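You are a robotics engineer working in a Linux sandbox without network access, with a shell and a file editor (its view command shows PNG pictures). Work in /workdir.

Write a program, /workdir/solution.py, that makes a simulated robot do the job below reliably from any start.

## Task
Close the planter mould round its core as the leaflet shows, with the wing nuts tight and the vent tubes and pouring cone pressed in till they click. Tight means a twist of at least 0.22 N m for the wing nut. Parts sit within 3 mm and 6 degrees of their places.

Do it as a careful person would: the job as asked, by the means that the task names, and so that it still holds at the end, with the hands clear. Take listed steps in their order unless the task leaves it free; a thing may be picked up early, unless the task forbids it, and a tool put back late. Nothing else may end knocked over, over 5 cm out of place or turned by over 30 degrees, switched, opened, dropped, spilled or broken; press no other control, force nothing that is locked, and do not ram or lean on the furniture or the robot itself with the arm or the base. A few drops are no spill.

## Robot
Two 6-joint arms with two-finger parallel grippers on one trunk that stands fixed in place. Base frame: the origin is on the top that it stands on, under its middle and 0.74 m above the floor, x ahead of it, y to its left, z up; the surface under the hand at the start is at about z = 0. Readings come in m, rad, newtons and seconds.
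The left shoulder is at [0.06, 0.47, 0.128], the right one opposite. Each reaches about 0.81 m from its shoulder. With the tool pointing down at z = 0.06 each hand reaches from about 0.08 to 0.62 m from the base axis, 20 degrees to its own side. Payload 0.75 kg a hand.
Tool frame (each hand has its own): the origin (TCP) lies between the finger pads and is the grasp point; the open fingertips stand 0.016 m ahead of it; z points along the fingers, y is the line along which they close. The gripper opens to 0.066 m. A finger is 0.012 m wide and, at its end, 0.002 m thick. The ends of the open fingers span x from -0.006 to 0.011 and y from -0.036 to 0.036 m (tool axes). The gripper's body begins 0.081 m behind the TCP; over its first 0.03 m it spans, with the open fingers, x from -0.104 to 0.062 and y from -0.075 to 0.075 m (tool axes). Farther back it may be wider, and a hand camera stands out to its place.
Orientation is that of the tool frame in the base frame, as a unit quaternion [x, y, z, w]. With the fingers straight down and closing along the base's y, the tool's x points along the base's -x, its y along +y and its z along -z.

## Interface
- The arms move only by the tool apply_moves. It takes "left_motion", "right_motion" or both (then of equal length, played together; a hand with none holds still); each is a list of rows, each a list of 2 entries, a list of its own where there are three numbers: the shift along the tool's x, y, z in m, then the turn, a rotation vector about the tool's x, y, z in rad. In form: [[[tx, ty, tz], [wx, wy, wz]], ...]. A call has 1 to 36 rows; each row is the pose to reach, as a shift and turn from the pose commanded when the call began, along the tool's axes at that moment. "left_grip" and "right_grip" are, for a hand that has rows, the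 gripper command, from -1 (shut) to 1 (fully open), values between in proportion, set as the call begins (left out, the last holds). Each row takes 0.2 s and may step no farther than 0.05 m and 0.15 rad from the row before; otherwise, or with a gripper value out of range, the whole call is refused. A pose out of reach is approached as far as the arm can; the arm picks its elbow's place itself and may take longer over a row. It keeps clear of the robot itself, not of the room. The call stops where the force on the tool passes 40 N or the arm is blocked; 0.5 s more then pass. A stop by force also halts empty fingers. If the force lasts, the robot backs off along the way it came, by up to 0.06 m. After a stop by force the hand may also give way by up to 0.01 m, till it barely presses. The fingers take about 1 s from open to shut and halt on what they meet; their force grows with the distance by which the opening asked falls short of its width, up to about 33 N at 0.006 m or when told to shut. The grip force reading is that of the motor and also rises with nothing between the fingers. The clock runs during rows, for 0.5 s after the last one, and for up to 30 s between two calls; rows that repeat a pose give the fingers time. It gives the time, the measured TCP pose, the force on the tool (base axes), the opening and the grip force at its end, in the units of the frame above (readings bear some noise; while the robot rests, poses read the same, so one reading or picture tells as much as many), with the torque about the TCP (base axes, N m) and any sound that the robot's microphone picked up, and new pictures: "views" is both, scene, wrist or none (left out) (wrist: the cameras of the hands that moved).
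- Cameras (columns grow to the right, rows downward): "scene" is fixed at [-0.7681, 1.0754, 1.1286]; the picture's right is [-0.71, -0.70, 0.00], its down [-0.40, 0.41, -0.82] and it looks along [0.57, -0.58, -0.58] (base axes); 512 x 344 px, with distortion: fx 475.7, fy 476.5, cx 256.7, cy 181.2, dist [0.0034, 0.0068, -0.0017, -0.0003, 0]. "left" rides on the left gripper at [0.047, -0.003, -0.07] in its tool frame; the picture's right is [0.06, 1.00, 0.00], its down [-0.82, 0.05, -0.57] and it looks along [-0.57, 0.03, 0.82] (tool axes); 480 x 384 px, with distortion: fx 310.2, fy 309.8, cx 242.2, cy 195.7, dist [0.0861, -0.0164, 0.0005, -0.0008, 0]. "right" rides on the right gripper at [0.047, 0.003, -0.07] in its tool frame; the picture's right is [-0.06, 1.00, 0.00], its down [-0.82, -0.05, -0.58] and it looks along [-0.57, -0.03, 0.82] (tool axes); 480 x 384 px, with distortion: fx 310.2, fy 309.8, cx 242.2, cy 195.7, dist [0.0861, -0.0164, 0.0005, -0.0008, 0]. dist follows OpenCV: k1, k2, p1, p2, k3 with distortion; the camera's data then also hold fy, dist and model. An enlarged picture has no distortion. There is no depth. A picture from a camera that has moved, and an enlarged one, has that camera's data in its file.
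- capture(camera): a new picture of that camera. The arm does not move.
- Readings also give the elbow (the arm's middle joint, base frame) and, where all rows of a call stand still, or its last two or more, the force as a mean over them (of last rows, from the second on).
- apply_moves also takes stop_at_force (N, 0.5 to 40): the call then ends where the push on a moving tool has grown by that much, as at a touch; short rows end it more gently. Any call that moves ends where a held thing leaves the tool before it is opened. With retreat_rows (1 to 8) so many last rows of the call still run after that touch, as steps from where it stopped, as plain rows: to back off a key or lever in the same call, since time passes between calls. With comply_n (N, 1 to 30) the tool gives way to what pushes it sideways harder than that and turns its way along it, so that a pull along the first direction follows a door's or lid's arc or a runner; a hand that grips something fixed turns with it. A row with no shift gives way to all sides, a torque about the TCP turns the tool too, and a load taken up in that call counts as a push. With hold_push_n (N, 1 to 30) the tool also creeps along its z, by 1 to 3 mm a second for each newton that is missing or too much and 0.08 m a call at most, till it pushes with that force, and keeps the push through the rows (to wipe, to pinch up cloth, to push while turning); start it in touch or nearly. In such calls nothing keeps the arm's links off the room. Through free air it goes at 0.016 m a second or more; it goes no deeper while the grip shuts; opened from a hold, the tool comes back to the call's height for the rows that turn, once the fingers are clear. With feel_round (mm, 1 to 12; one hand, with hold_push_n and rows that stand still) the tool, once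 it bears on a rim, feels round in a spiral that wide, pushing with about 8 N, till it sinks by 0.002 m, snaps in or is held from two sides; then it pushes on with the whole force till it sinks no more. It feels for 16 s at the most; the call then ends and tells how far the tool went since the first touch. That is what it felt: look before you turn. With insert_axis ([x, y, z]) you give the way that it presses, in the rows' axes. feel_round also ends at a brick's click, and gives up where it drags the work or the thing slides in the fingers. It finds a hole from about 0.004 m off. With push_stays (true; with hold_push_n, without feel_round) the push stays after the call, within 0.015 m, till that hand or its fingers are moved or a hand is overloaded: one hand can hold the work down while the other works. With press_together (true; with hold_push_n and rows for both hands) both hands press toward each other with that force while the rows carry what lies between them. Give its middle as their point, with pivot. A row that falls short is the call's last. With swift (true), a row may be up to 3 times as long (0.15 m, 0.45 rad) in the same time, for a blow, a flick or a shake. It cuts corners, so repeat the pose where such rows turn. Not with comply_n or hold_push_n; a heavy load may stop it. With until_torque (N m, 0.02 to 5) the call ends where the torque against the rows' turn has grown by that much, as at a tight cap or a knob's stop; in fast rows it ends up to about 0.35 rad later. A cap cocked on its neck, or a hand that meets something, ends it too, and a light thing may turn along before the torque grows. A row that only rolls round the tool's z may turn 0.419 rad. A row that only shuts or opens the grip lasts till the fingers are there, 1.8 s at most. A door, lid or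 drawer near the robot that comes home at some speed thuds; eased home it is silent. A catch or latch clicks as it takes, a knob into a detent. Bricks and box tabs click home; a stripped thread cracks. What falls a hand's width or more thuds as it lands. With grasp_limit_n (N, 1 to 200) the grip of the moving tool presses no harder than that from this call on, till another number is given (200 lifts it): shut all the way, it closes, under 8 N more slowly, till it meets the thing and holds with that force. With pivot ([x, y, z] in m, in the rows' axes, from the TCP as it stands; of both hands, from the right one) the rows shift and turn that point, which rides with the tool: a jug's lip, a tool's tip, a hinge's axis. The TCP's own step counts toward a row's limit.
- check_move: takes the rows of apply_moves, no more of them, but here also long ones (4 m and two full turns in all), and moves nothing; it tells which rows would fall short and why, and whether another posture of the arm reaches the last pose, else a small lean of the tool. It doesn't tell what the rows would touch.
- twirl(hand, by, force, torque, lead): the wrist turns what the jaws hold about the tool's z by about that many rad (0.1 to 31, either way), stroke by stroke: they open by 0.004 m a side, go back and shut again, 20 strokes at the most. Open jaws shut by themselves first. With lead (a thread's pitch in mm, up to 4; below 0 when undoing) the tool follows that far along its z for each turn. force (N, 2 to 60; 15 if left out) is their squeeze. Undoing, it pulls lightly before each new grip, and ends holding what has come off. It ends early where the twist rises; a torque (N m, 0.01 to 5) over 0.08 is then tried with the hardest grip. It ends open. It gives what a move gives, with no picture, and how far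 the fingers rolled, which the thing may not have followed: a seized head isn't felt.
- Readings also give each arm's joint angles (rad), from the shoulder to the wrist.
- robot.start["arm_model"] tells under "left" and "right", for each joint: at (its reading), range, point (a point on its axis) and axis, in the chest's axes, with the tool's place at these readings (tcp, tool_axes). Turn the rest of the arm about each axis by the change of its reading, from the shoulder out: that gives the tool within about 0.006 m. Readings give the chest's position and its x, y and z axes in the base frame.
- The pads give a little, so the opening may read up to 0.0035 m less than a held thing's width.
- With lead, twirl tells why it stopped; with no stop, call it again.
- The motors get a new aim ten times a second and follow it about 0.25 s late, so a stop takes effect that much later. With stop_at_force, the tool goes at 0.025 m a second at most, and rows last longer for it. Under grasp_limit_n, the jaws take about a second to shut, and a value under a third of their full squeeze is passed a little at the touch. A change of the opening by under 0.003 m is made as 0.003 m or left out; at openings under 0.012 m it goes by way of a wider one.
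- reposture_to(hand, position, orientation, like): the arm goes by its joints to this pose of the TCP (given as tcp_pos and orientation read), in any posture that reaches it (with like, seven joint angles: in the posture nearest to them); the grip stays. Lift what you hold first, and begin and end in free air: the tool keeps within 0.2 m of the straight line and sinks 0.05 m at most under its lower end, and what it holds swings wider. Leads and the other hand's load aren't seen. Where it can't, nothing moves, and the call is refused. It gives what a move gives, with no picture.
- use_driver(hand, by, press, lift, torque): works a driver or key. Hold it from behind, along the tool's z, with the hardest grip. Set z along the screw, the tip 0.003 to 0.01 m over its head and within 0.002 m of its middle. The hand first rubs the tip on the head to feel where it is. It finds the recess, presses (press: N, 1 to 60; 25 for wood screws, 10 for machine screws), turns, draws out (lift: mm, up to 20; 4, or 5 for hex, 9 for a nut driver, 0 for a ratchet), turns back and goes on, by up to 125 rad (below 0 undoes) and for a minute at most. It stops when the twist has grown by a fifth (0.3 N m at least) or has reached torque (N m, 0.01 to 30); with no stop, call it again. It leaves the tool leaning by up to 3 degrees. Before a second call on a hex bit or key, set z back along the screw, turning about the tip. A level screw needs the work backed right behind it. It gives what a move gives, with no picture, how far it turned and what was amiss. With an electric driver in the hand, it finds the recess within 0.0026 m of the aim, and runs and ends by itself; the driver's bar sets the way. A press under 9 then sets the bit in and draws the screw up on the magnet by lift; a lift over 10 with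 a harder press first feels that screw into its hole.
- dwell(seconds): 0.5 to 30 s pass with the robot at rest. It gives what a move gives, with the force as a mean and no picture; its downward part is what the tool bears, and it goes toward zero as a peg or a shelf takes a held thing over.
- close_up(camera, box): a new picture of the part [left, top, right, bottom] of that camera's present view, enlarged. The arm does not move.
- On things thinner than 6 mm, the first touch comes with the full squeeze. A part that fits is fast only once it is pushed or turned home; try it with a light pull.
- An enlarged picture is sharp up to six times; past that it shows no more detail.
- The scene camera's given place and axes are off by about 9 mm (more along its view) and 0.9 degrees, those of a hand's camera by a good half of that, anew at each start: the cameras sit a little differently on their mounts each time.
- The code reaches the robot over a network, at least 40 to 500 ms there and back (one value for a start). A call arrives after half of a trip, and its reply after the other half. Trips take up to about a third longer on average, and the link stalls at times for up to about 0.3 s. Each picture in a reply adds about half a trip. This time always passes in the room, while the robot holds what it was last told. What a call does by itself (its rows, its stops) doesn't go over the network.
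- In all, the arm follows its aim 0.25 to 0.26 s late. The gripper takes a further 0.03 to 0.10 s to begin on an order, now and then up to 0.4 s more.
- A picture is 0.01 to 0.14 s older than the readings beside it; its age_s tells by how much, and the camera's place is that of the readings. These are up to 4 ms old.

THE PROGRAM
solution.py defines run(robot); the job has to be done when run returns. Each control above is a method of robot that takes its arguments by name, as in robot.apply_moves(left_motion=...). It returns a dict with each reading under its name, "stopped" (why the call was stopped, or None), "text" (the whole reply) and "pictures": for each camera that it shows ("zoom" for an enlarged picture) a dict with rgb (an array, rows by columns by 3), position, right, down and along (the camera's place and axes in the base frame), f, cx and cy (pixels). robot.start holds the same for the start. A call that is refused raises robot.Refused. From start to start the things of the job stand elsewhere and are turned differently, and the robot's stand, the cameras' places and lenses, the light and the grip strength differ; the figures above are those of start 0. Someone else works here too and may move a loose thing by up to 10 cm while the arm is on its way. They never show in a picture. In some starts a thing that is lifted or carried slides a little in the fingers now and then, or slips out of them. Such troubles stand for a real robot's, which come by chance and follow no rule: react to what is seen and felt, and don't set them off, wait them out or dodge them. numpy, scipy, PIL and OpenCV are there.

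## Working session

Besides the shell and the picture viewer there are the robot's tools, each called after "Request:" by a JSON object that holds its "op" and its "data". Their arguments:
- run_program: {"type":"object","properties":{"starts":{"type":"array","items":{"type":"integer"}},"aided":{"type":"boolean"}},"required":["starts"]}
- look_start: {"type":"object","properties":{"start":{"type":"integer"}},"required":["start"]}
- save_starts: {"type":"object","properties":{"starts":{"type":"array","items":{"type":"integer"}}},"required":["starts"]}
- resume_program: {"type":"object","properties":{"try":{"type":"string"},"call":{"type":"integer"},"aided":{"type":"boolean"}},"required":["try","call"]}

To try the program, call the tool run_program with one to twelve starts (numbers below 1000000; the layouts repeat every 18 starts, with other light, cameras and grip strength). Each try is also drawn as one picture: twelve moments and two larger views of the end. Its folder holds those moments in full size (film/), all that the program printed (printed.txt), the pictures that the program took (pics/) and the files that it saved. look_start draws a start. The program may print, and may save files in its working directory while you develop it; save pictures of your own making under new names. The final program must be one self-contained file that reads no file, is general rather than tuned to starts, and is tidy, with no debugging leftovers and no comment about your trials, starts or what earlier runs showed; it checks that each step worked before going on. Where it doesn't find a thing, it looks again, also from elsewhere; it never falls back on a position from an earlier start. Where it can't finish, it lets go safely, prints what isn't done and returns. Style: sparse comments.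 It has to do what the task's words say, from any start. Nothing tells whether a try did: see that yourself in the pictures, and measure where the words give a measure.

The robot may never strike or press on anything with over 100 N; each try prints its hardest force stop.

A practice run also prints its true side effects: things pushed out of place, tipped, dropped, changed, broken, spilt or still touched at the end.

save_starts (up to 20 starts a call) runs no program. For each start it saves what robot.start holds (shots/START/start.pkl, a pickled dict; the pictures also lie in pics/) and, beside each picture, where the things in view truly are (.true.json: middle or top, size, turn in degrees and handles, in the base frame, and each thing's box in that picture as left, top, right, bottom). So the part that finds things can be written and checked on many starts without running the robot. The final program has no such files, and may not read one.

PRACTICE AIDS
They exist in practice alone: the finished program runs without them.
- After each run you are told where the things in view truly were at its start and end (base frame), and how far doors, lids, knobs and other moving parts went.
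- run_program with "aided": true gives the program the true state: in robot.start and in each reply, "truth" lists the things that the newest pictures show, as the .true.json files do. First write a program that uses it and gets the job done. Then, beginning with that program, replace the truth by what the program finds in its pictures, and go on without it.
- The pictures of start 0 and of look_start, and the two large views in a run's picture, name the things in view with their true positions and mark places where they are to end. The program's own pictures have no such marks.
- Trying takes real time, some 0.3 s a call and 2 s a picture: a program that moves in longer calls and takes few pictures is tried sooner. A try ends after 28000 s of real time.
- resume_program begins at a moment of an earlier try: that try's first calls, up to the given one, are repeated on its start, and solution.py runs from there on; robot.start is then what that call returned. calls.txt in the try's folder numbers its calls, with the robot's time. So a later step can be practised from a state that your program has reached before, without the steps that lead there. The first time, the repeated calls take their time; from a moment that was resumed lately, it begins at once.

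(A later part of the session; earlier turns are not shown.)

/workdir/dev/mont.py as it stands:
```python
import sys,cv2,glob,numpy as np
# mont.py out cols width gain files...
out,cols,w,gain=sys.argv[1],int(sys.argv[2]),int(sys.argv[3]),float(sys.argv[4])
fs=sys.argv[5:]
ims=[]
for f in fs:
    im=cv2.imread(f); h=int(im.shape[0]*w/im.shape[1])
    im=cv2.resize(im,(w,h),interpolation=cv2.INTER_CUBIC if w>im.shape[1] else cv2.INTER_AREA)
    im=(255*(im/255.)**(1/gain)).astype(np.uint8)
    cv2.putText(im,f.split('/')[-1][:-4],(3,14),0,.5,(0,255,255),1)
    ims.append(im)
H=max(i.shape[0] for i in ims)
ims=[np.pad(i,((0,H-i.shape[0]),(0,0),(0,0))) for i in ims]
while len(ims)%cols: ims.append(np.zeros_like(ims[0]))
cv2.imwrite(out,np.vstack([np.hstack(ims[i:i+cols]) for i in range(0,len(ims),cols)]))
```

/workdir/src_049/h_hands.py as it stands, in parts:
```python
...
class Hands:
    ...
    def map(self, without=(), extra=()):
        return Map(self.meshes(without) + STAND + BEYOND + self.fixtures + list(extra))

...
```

View /workdir/tmp/m85.png

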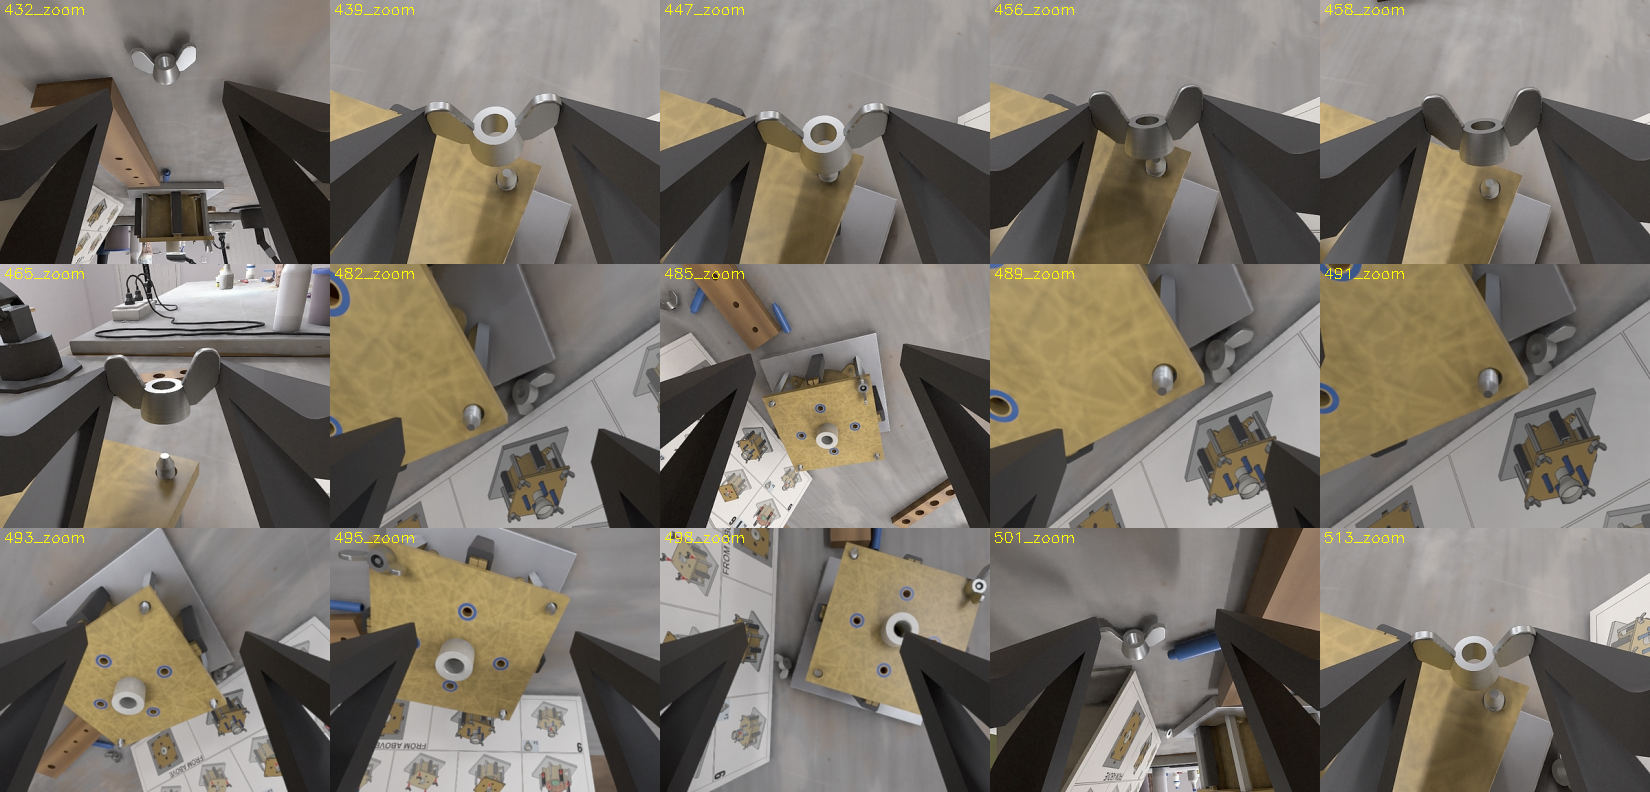

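View /workdir/tmp/m82.png

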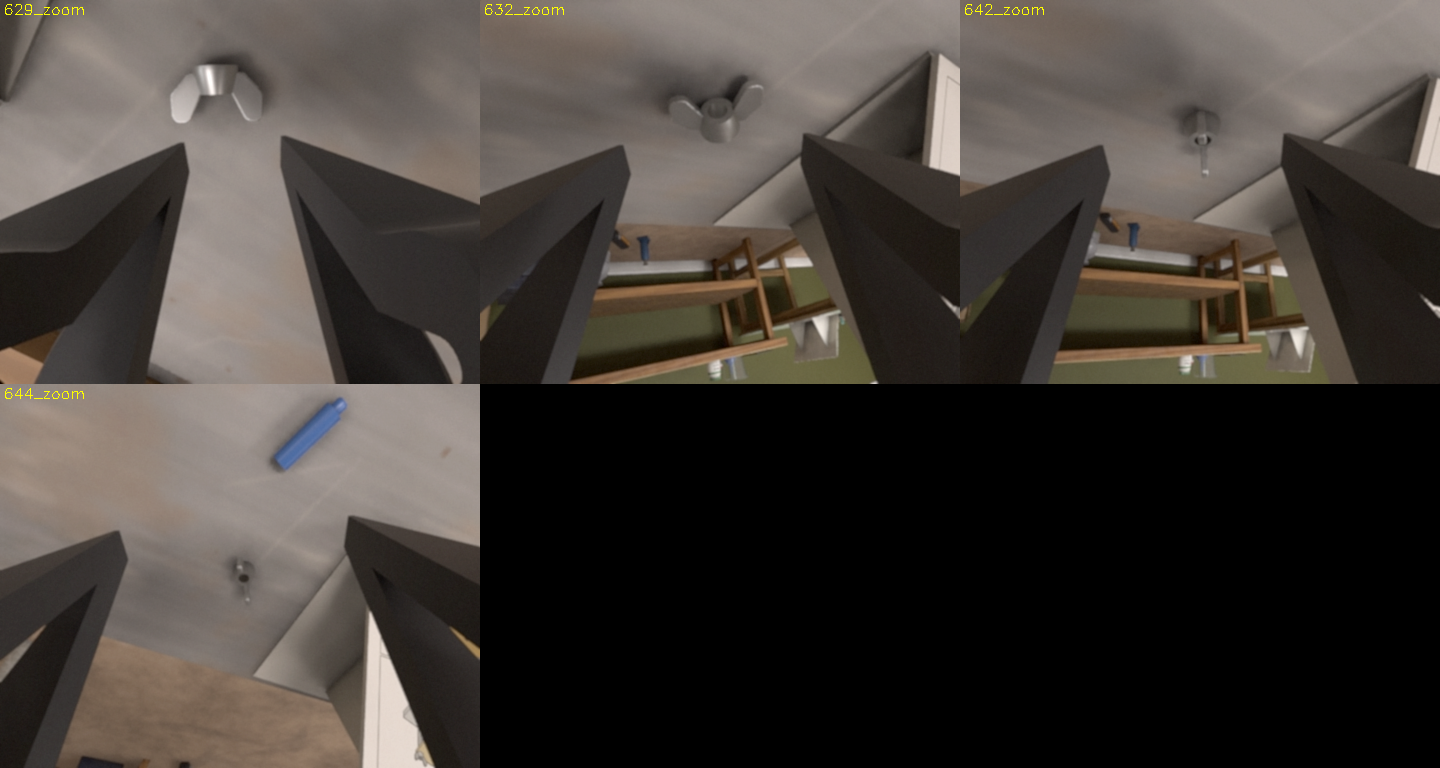

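```bash
cd /workdir; cat > dev/t_seq.py <<'E'
import sys,glob,os,subprocess
run=sys.argv[1]; d='/workdir/runs/'+run
calls=[l.split() for l in open(d+'/calls.txt')]
pics=sorted((f for f in glob.glob(d+'/pics/*.png') if '/000_' not in f),key=lambda f:int(os.path.basename(f).split('_')[0]))
c=[x for x in calls if x[3] in('close_up','capture')]
assert len(c)==len(pics)
if len(sys.argv)==2: print(' '.join('%s@%.0f'%(x[0],float(x[1])) for x in c))
else:
    lo,hi=map(int,sys.argv[2:4]); os.makedirs('/workdir/tmp/seq',exist_ok=True); fs=[]
    for x,p in zip(c,pics):
        if lo<=int(x[0])<=hi:
            f='/workdir/tmp/seq/%s_%.0fs.png'%(x[0],float(x[1])); subprocess.run(['cp',p,f]); fs.append(f)
    subprocess.run(['python','/workdir/dev/mont.py','/workdir/tmp/seq_%s.png'%run[-2:],sys.argv[4],sys.argv[5],'1.3']+fs); print(len(fs))
E
python dev/t_seq.py 049_start72; echo; python dev/t_seq.py 049_start74
```

```text
5@8 7@13 8@13 10@14 12@16 15@25 16@25 18@27 20@28 22@31 24@36 26@40 28@42 31@50 33@54 35@57 37@59 39@62 41@68 44@77 46@80 48@84 51@91 53@94 56@103 58@108 60@112 63@121 65@124 67@138 74@148 77@151 82@158 85@164 91@174 98@180 103@186 105@189 108@192 112@198 115@205 122@216 124@218 128@222 130@225 132@226 136@232 139@241 145@250 152@258 157@264 159@267 163@270 167@276 170@282 176@290 178@291 182@296 184@299 191@306 195@312 198@323 205@333 212@341 220@361 222@364 228@373 232@377 238@395 241@404 248@419 250@421 256@438 258@442 264@451 266@453 272@470 276@483 282@493 289@501 294@508 297@515 305@528 310@533 314@553 318@562 353@661 356@667 358@674 364@684 372@701 375@713 381@721 389@738 397@753 400@756 404@775 408@783 445@887 449@895 455@906 458@908 463@929 468@942 506@1041 510@1051 517@1063 525@1083 528@1095 535@1105 537@1108 539@1110 543@1134 546@1145 552@1153 559@1169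 567@1186 569@1188 571@1192 574@1207 581@1219 583@1222 585@1226 588@1238 594@1247 597@1250 606@1276 611@1288 646@1384 650@1392 658@1404 662@1408 666@1415 671@1426 681@1439 685@1449 692@1465 697@1470 705@1494 707@1495 711@1508 716@1518 726@1531 730@1544 732@1550 738@1560 745@1574 754@1588 761@1595 765@1615 769@1622 777@1633 781@1646 789@1662 796@1678 807@1697 809@1698 813@1718 815@1720 819@1723 823@1744 825@1745 829@1749 836@1763 843@1771 852@1796 857@1802 860@1814 870@1828 875@1832 882@1848 885@1851

5@10 7@15 8@15 10@17 12@20 15@30 16@30 18@32 20@34 22@38 24@41 26@44 28@48 32@60 34@64 37@73 39@78 41@84 43@88 45@93 47@98 49@102 53@119 55@122 59@135 61@141 63@146 66@156 68@159 71@182 78@194 80@196 85@205 88@214 94@226 97@230 101@235 103@239 108@245 112@251 114@255 120@267 122@269 126@275 128@278 129@279 133@286 135@291 142@306 144@308 148@314 150@318 154@323 158@330 162@342 169@358 176@374 184@389 186@391 190@397 192@401 194@403 198@410 201@420 207@431 213@439 219@459 221@462 227@475 234@484 247@532 249@537 255@550 262@560 275@608 277@613 284@628 291@638 299@679 303@694 309@706 313@711 318@720 322@735 324@739 326@742 328@745 330@749 335@788 341@802 344@806 348@828 353@839 390@949 394@958 404@981 411@990 419@1016 424@1029 460@1137 464@1146 466@1150 468@1153 470@1156 472@1161 476@1180 484@1196 490@1207 496@1218 503@1227 509@1251 513@1259 550@1368 554@1377 556@1382 559@1392 561@1397 563@1401 565@1406 567@1410 569@1416 571@1419 573@1426 575@1428 577@1430 579@1438 581@1442 583@1445 585@1449 587@1452 589@1458 592@1465 594@1470 596@1476 598@1480 600@1494 606@1506 614@1531 617@1546 623@1558 631@1580 641@1602 645@1606 649@1627 654@1638 694@1750 698@1760 704@1771 708@1776 712@1798 716@1807 724@1821 726@1825 733@1839 740@1857 747@1871 754@1881 759@1892 764@1903 776@1921 779@1929 786@1942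 792@1952 802@1971 809@1981 816@2002 820@2007 825@2030 831@2037 838@2060 840@2063 842@2065 846@2083 848@2086 852@2091 856@2103 860@2113 866@2123 873@2138 877@2143 887@2173 889@2176 896@2185 901@2207 907@2215 911@2235 913@2238 919@2246 923@2268 925@2271 928@2276 938@2311 944@2322 952@2337 956@2342 963@2354 965@2356 967@2359 972@2383 977@2396 990@2423 1004@2445 1012@2457 1015@2469 1022@2482 1029@2496 1031@2501 1037@2512 1043@2521 1045@2524 1051@2537 1056@2543 1060@2554 1065@2566 1076@2584 1079@2593 1085@2606 1092@2615 1099@2635 1102@2639
```

```bash
cd /workdir; python dev/t_seq.py 049_start72 353 600 8 230;  python dev/t_seq.py 049_start74 294 645 9 210
```

```text
40
65
```

View /workdir/tmp/seq_72.png

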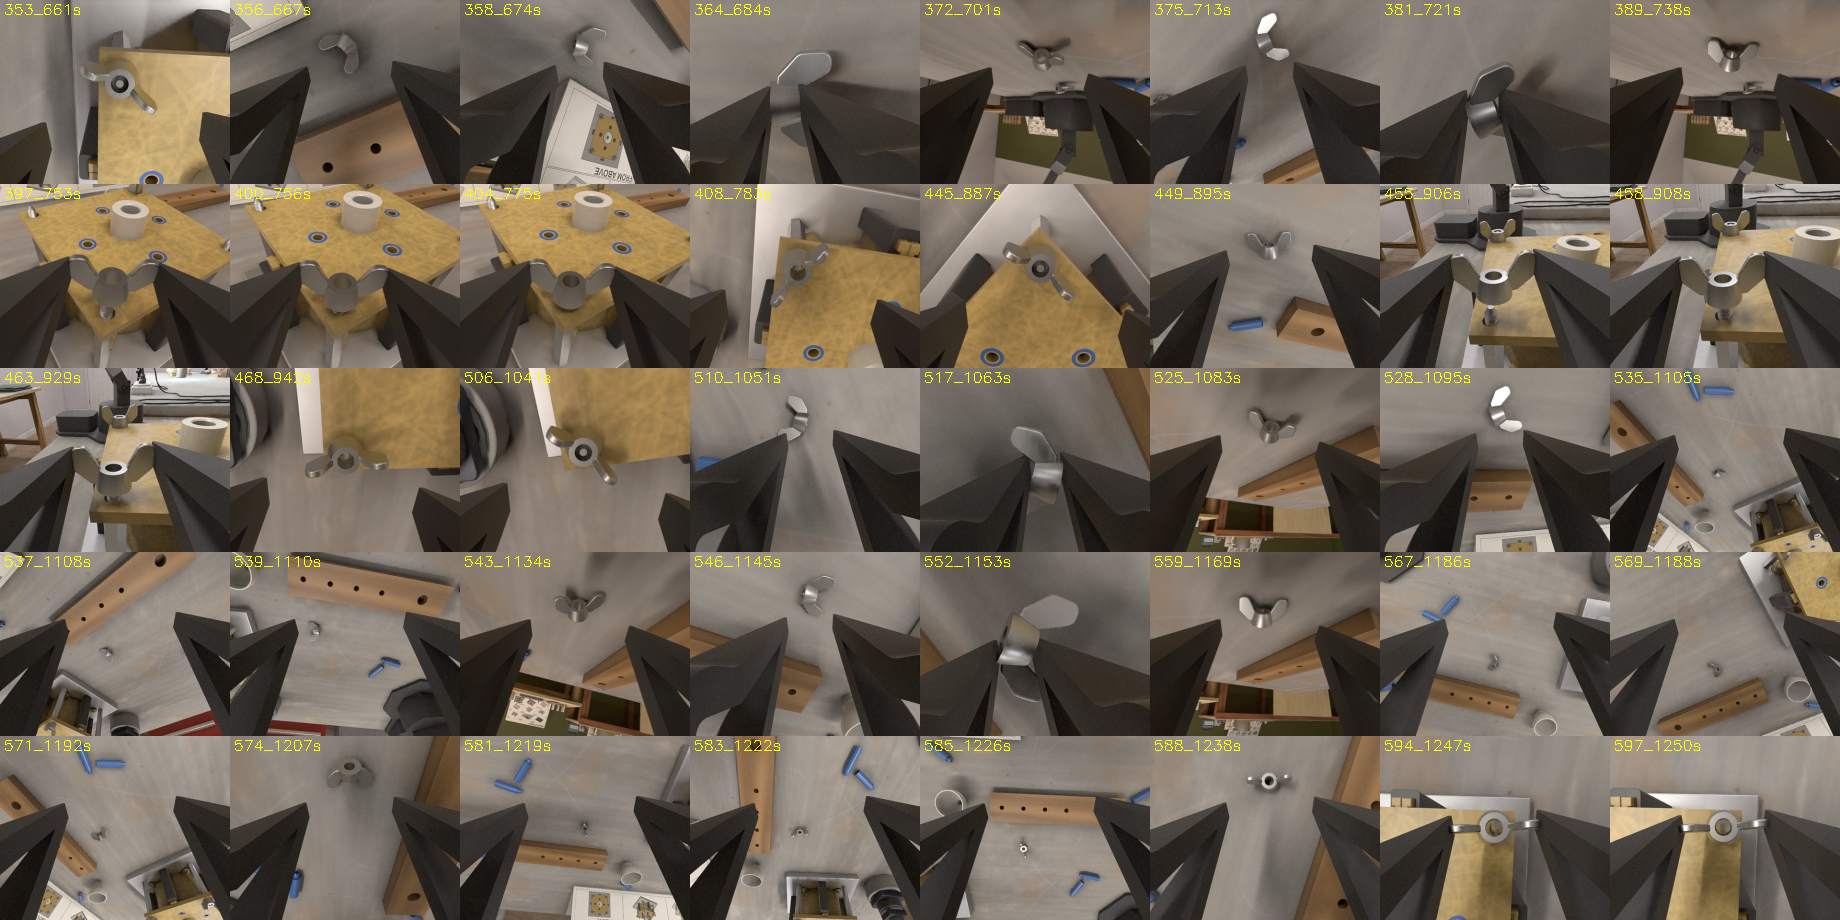

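View /workdir/tmp/seq_74.png

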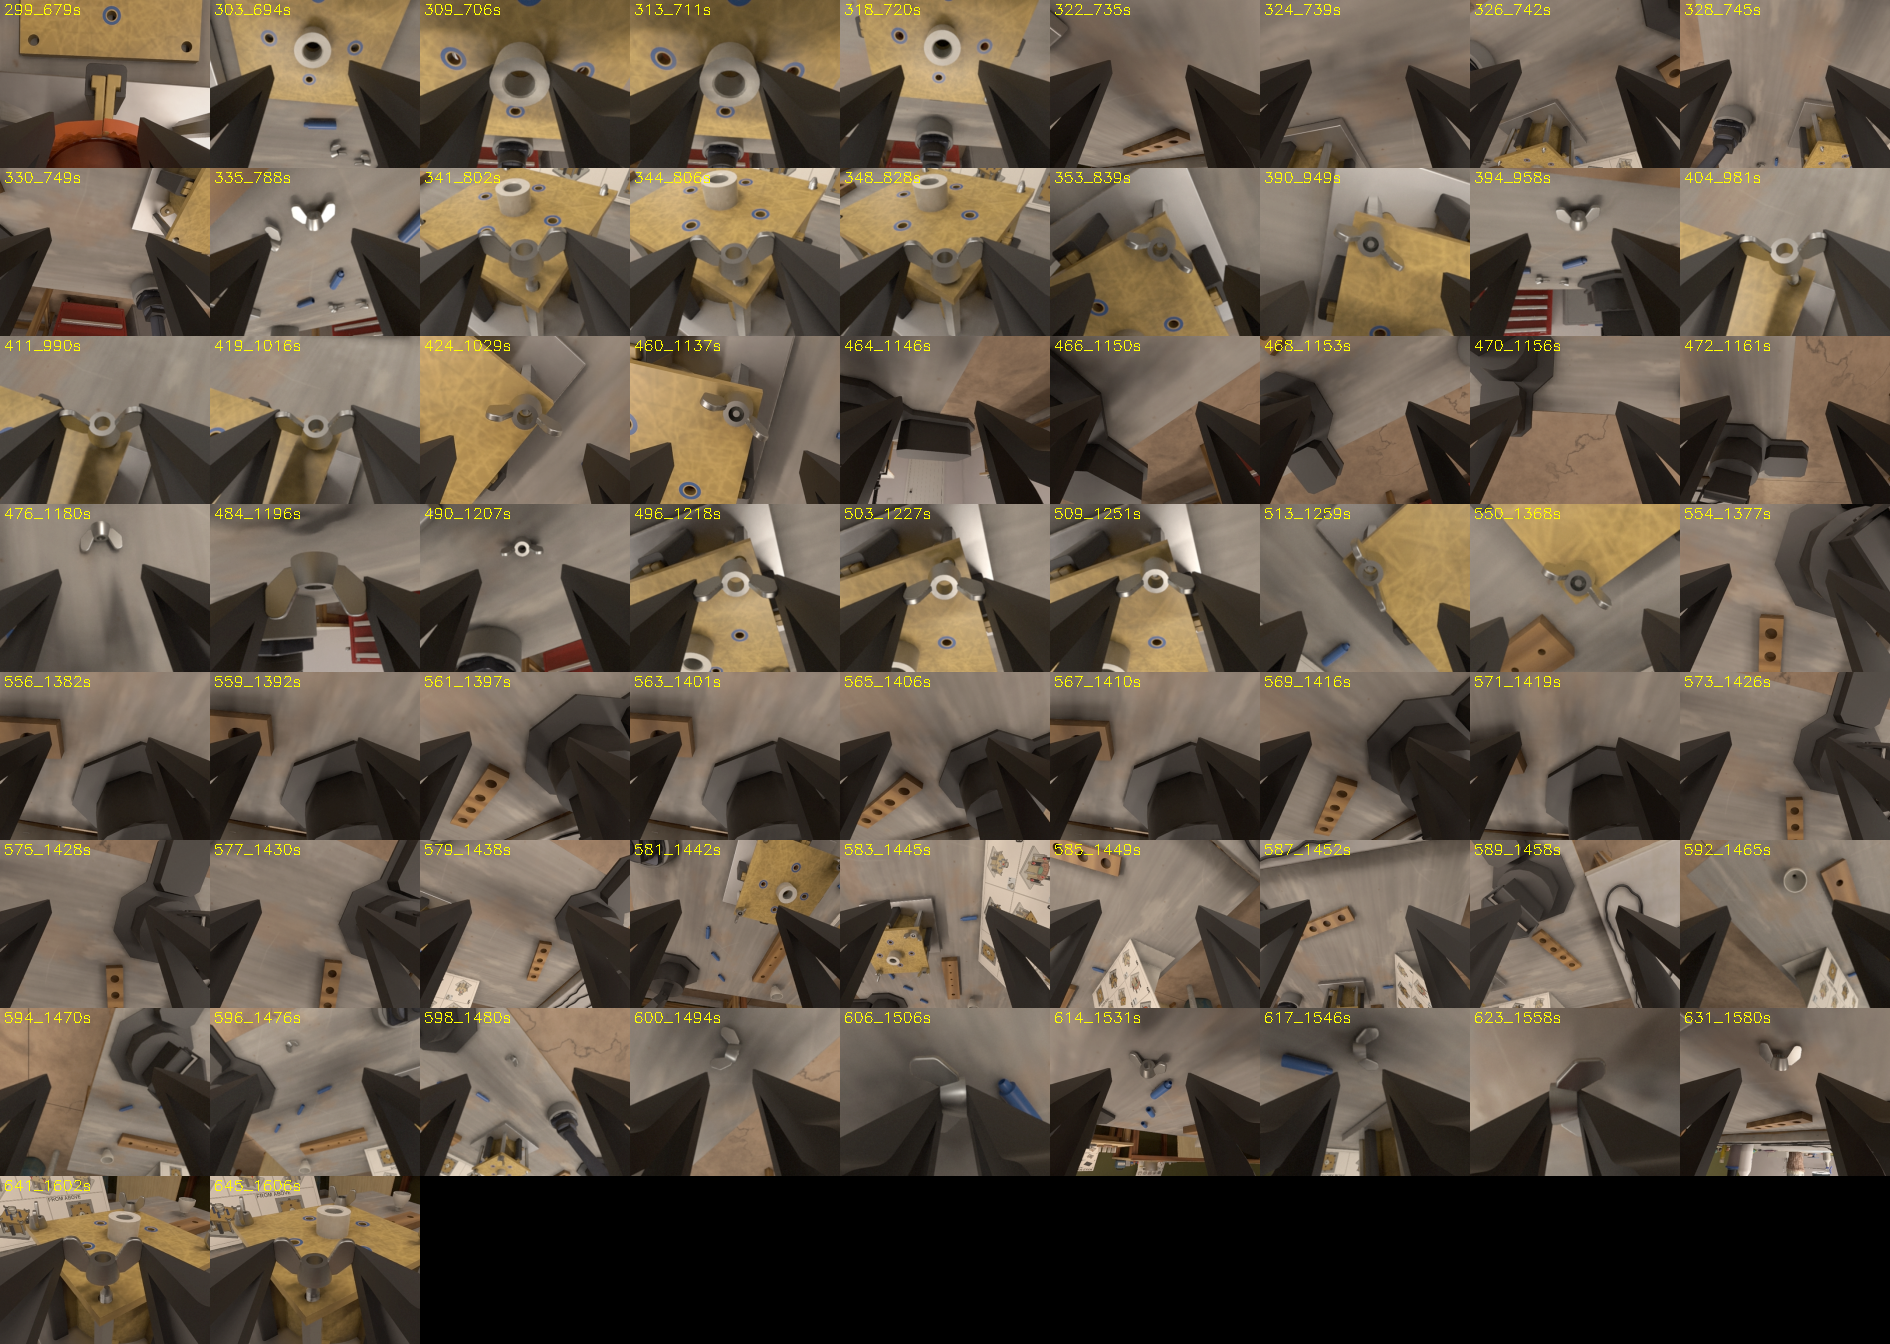

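```bash
cd /workdir; python dev/t_seq.py 049_start74 700 1065 10 190
```

```text
67
```

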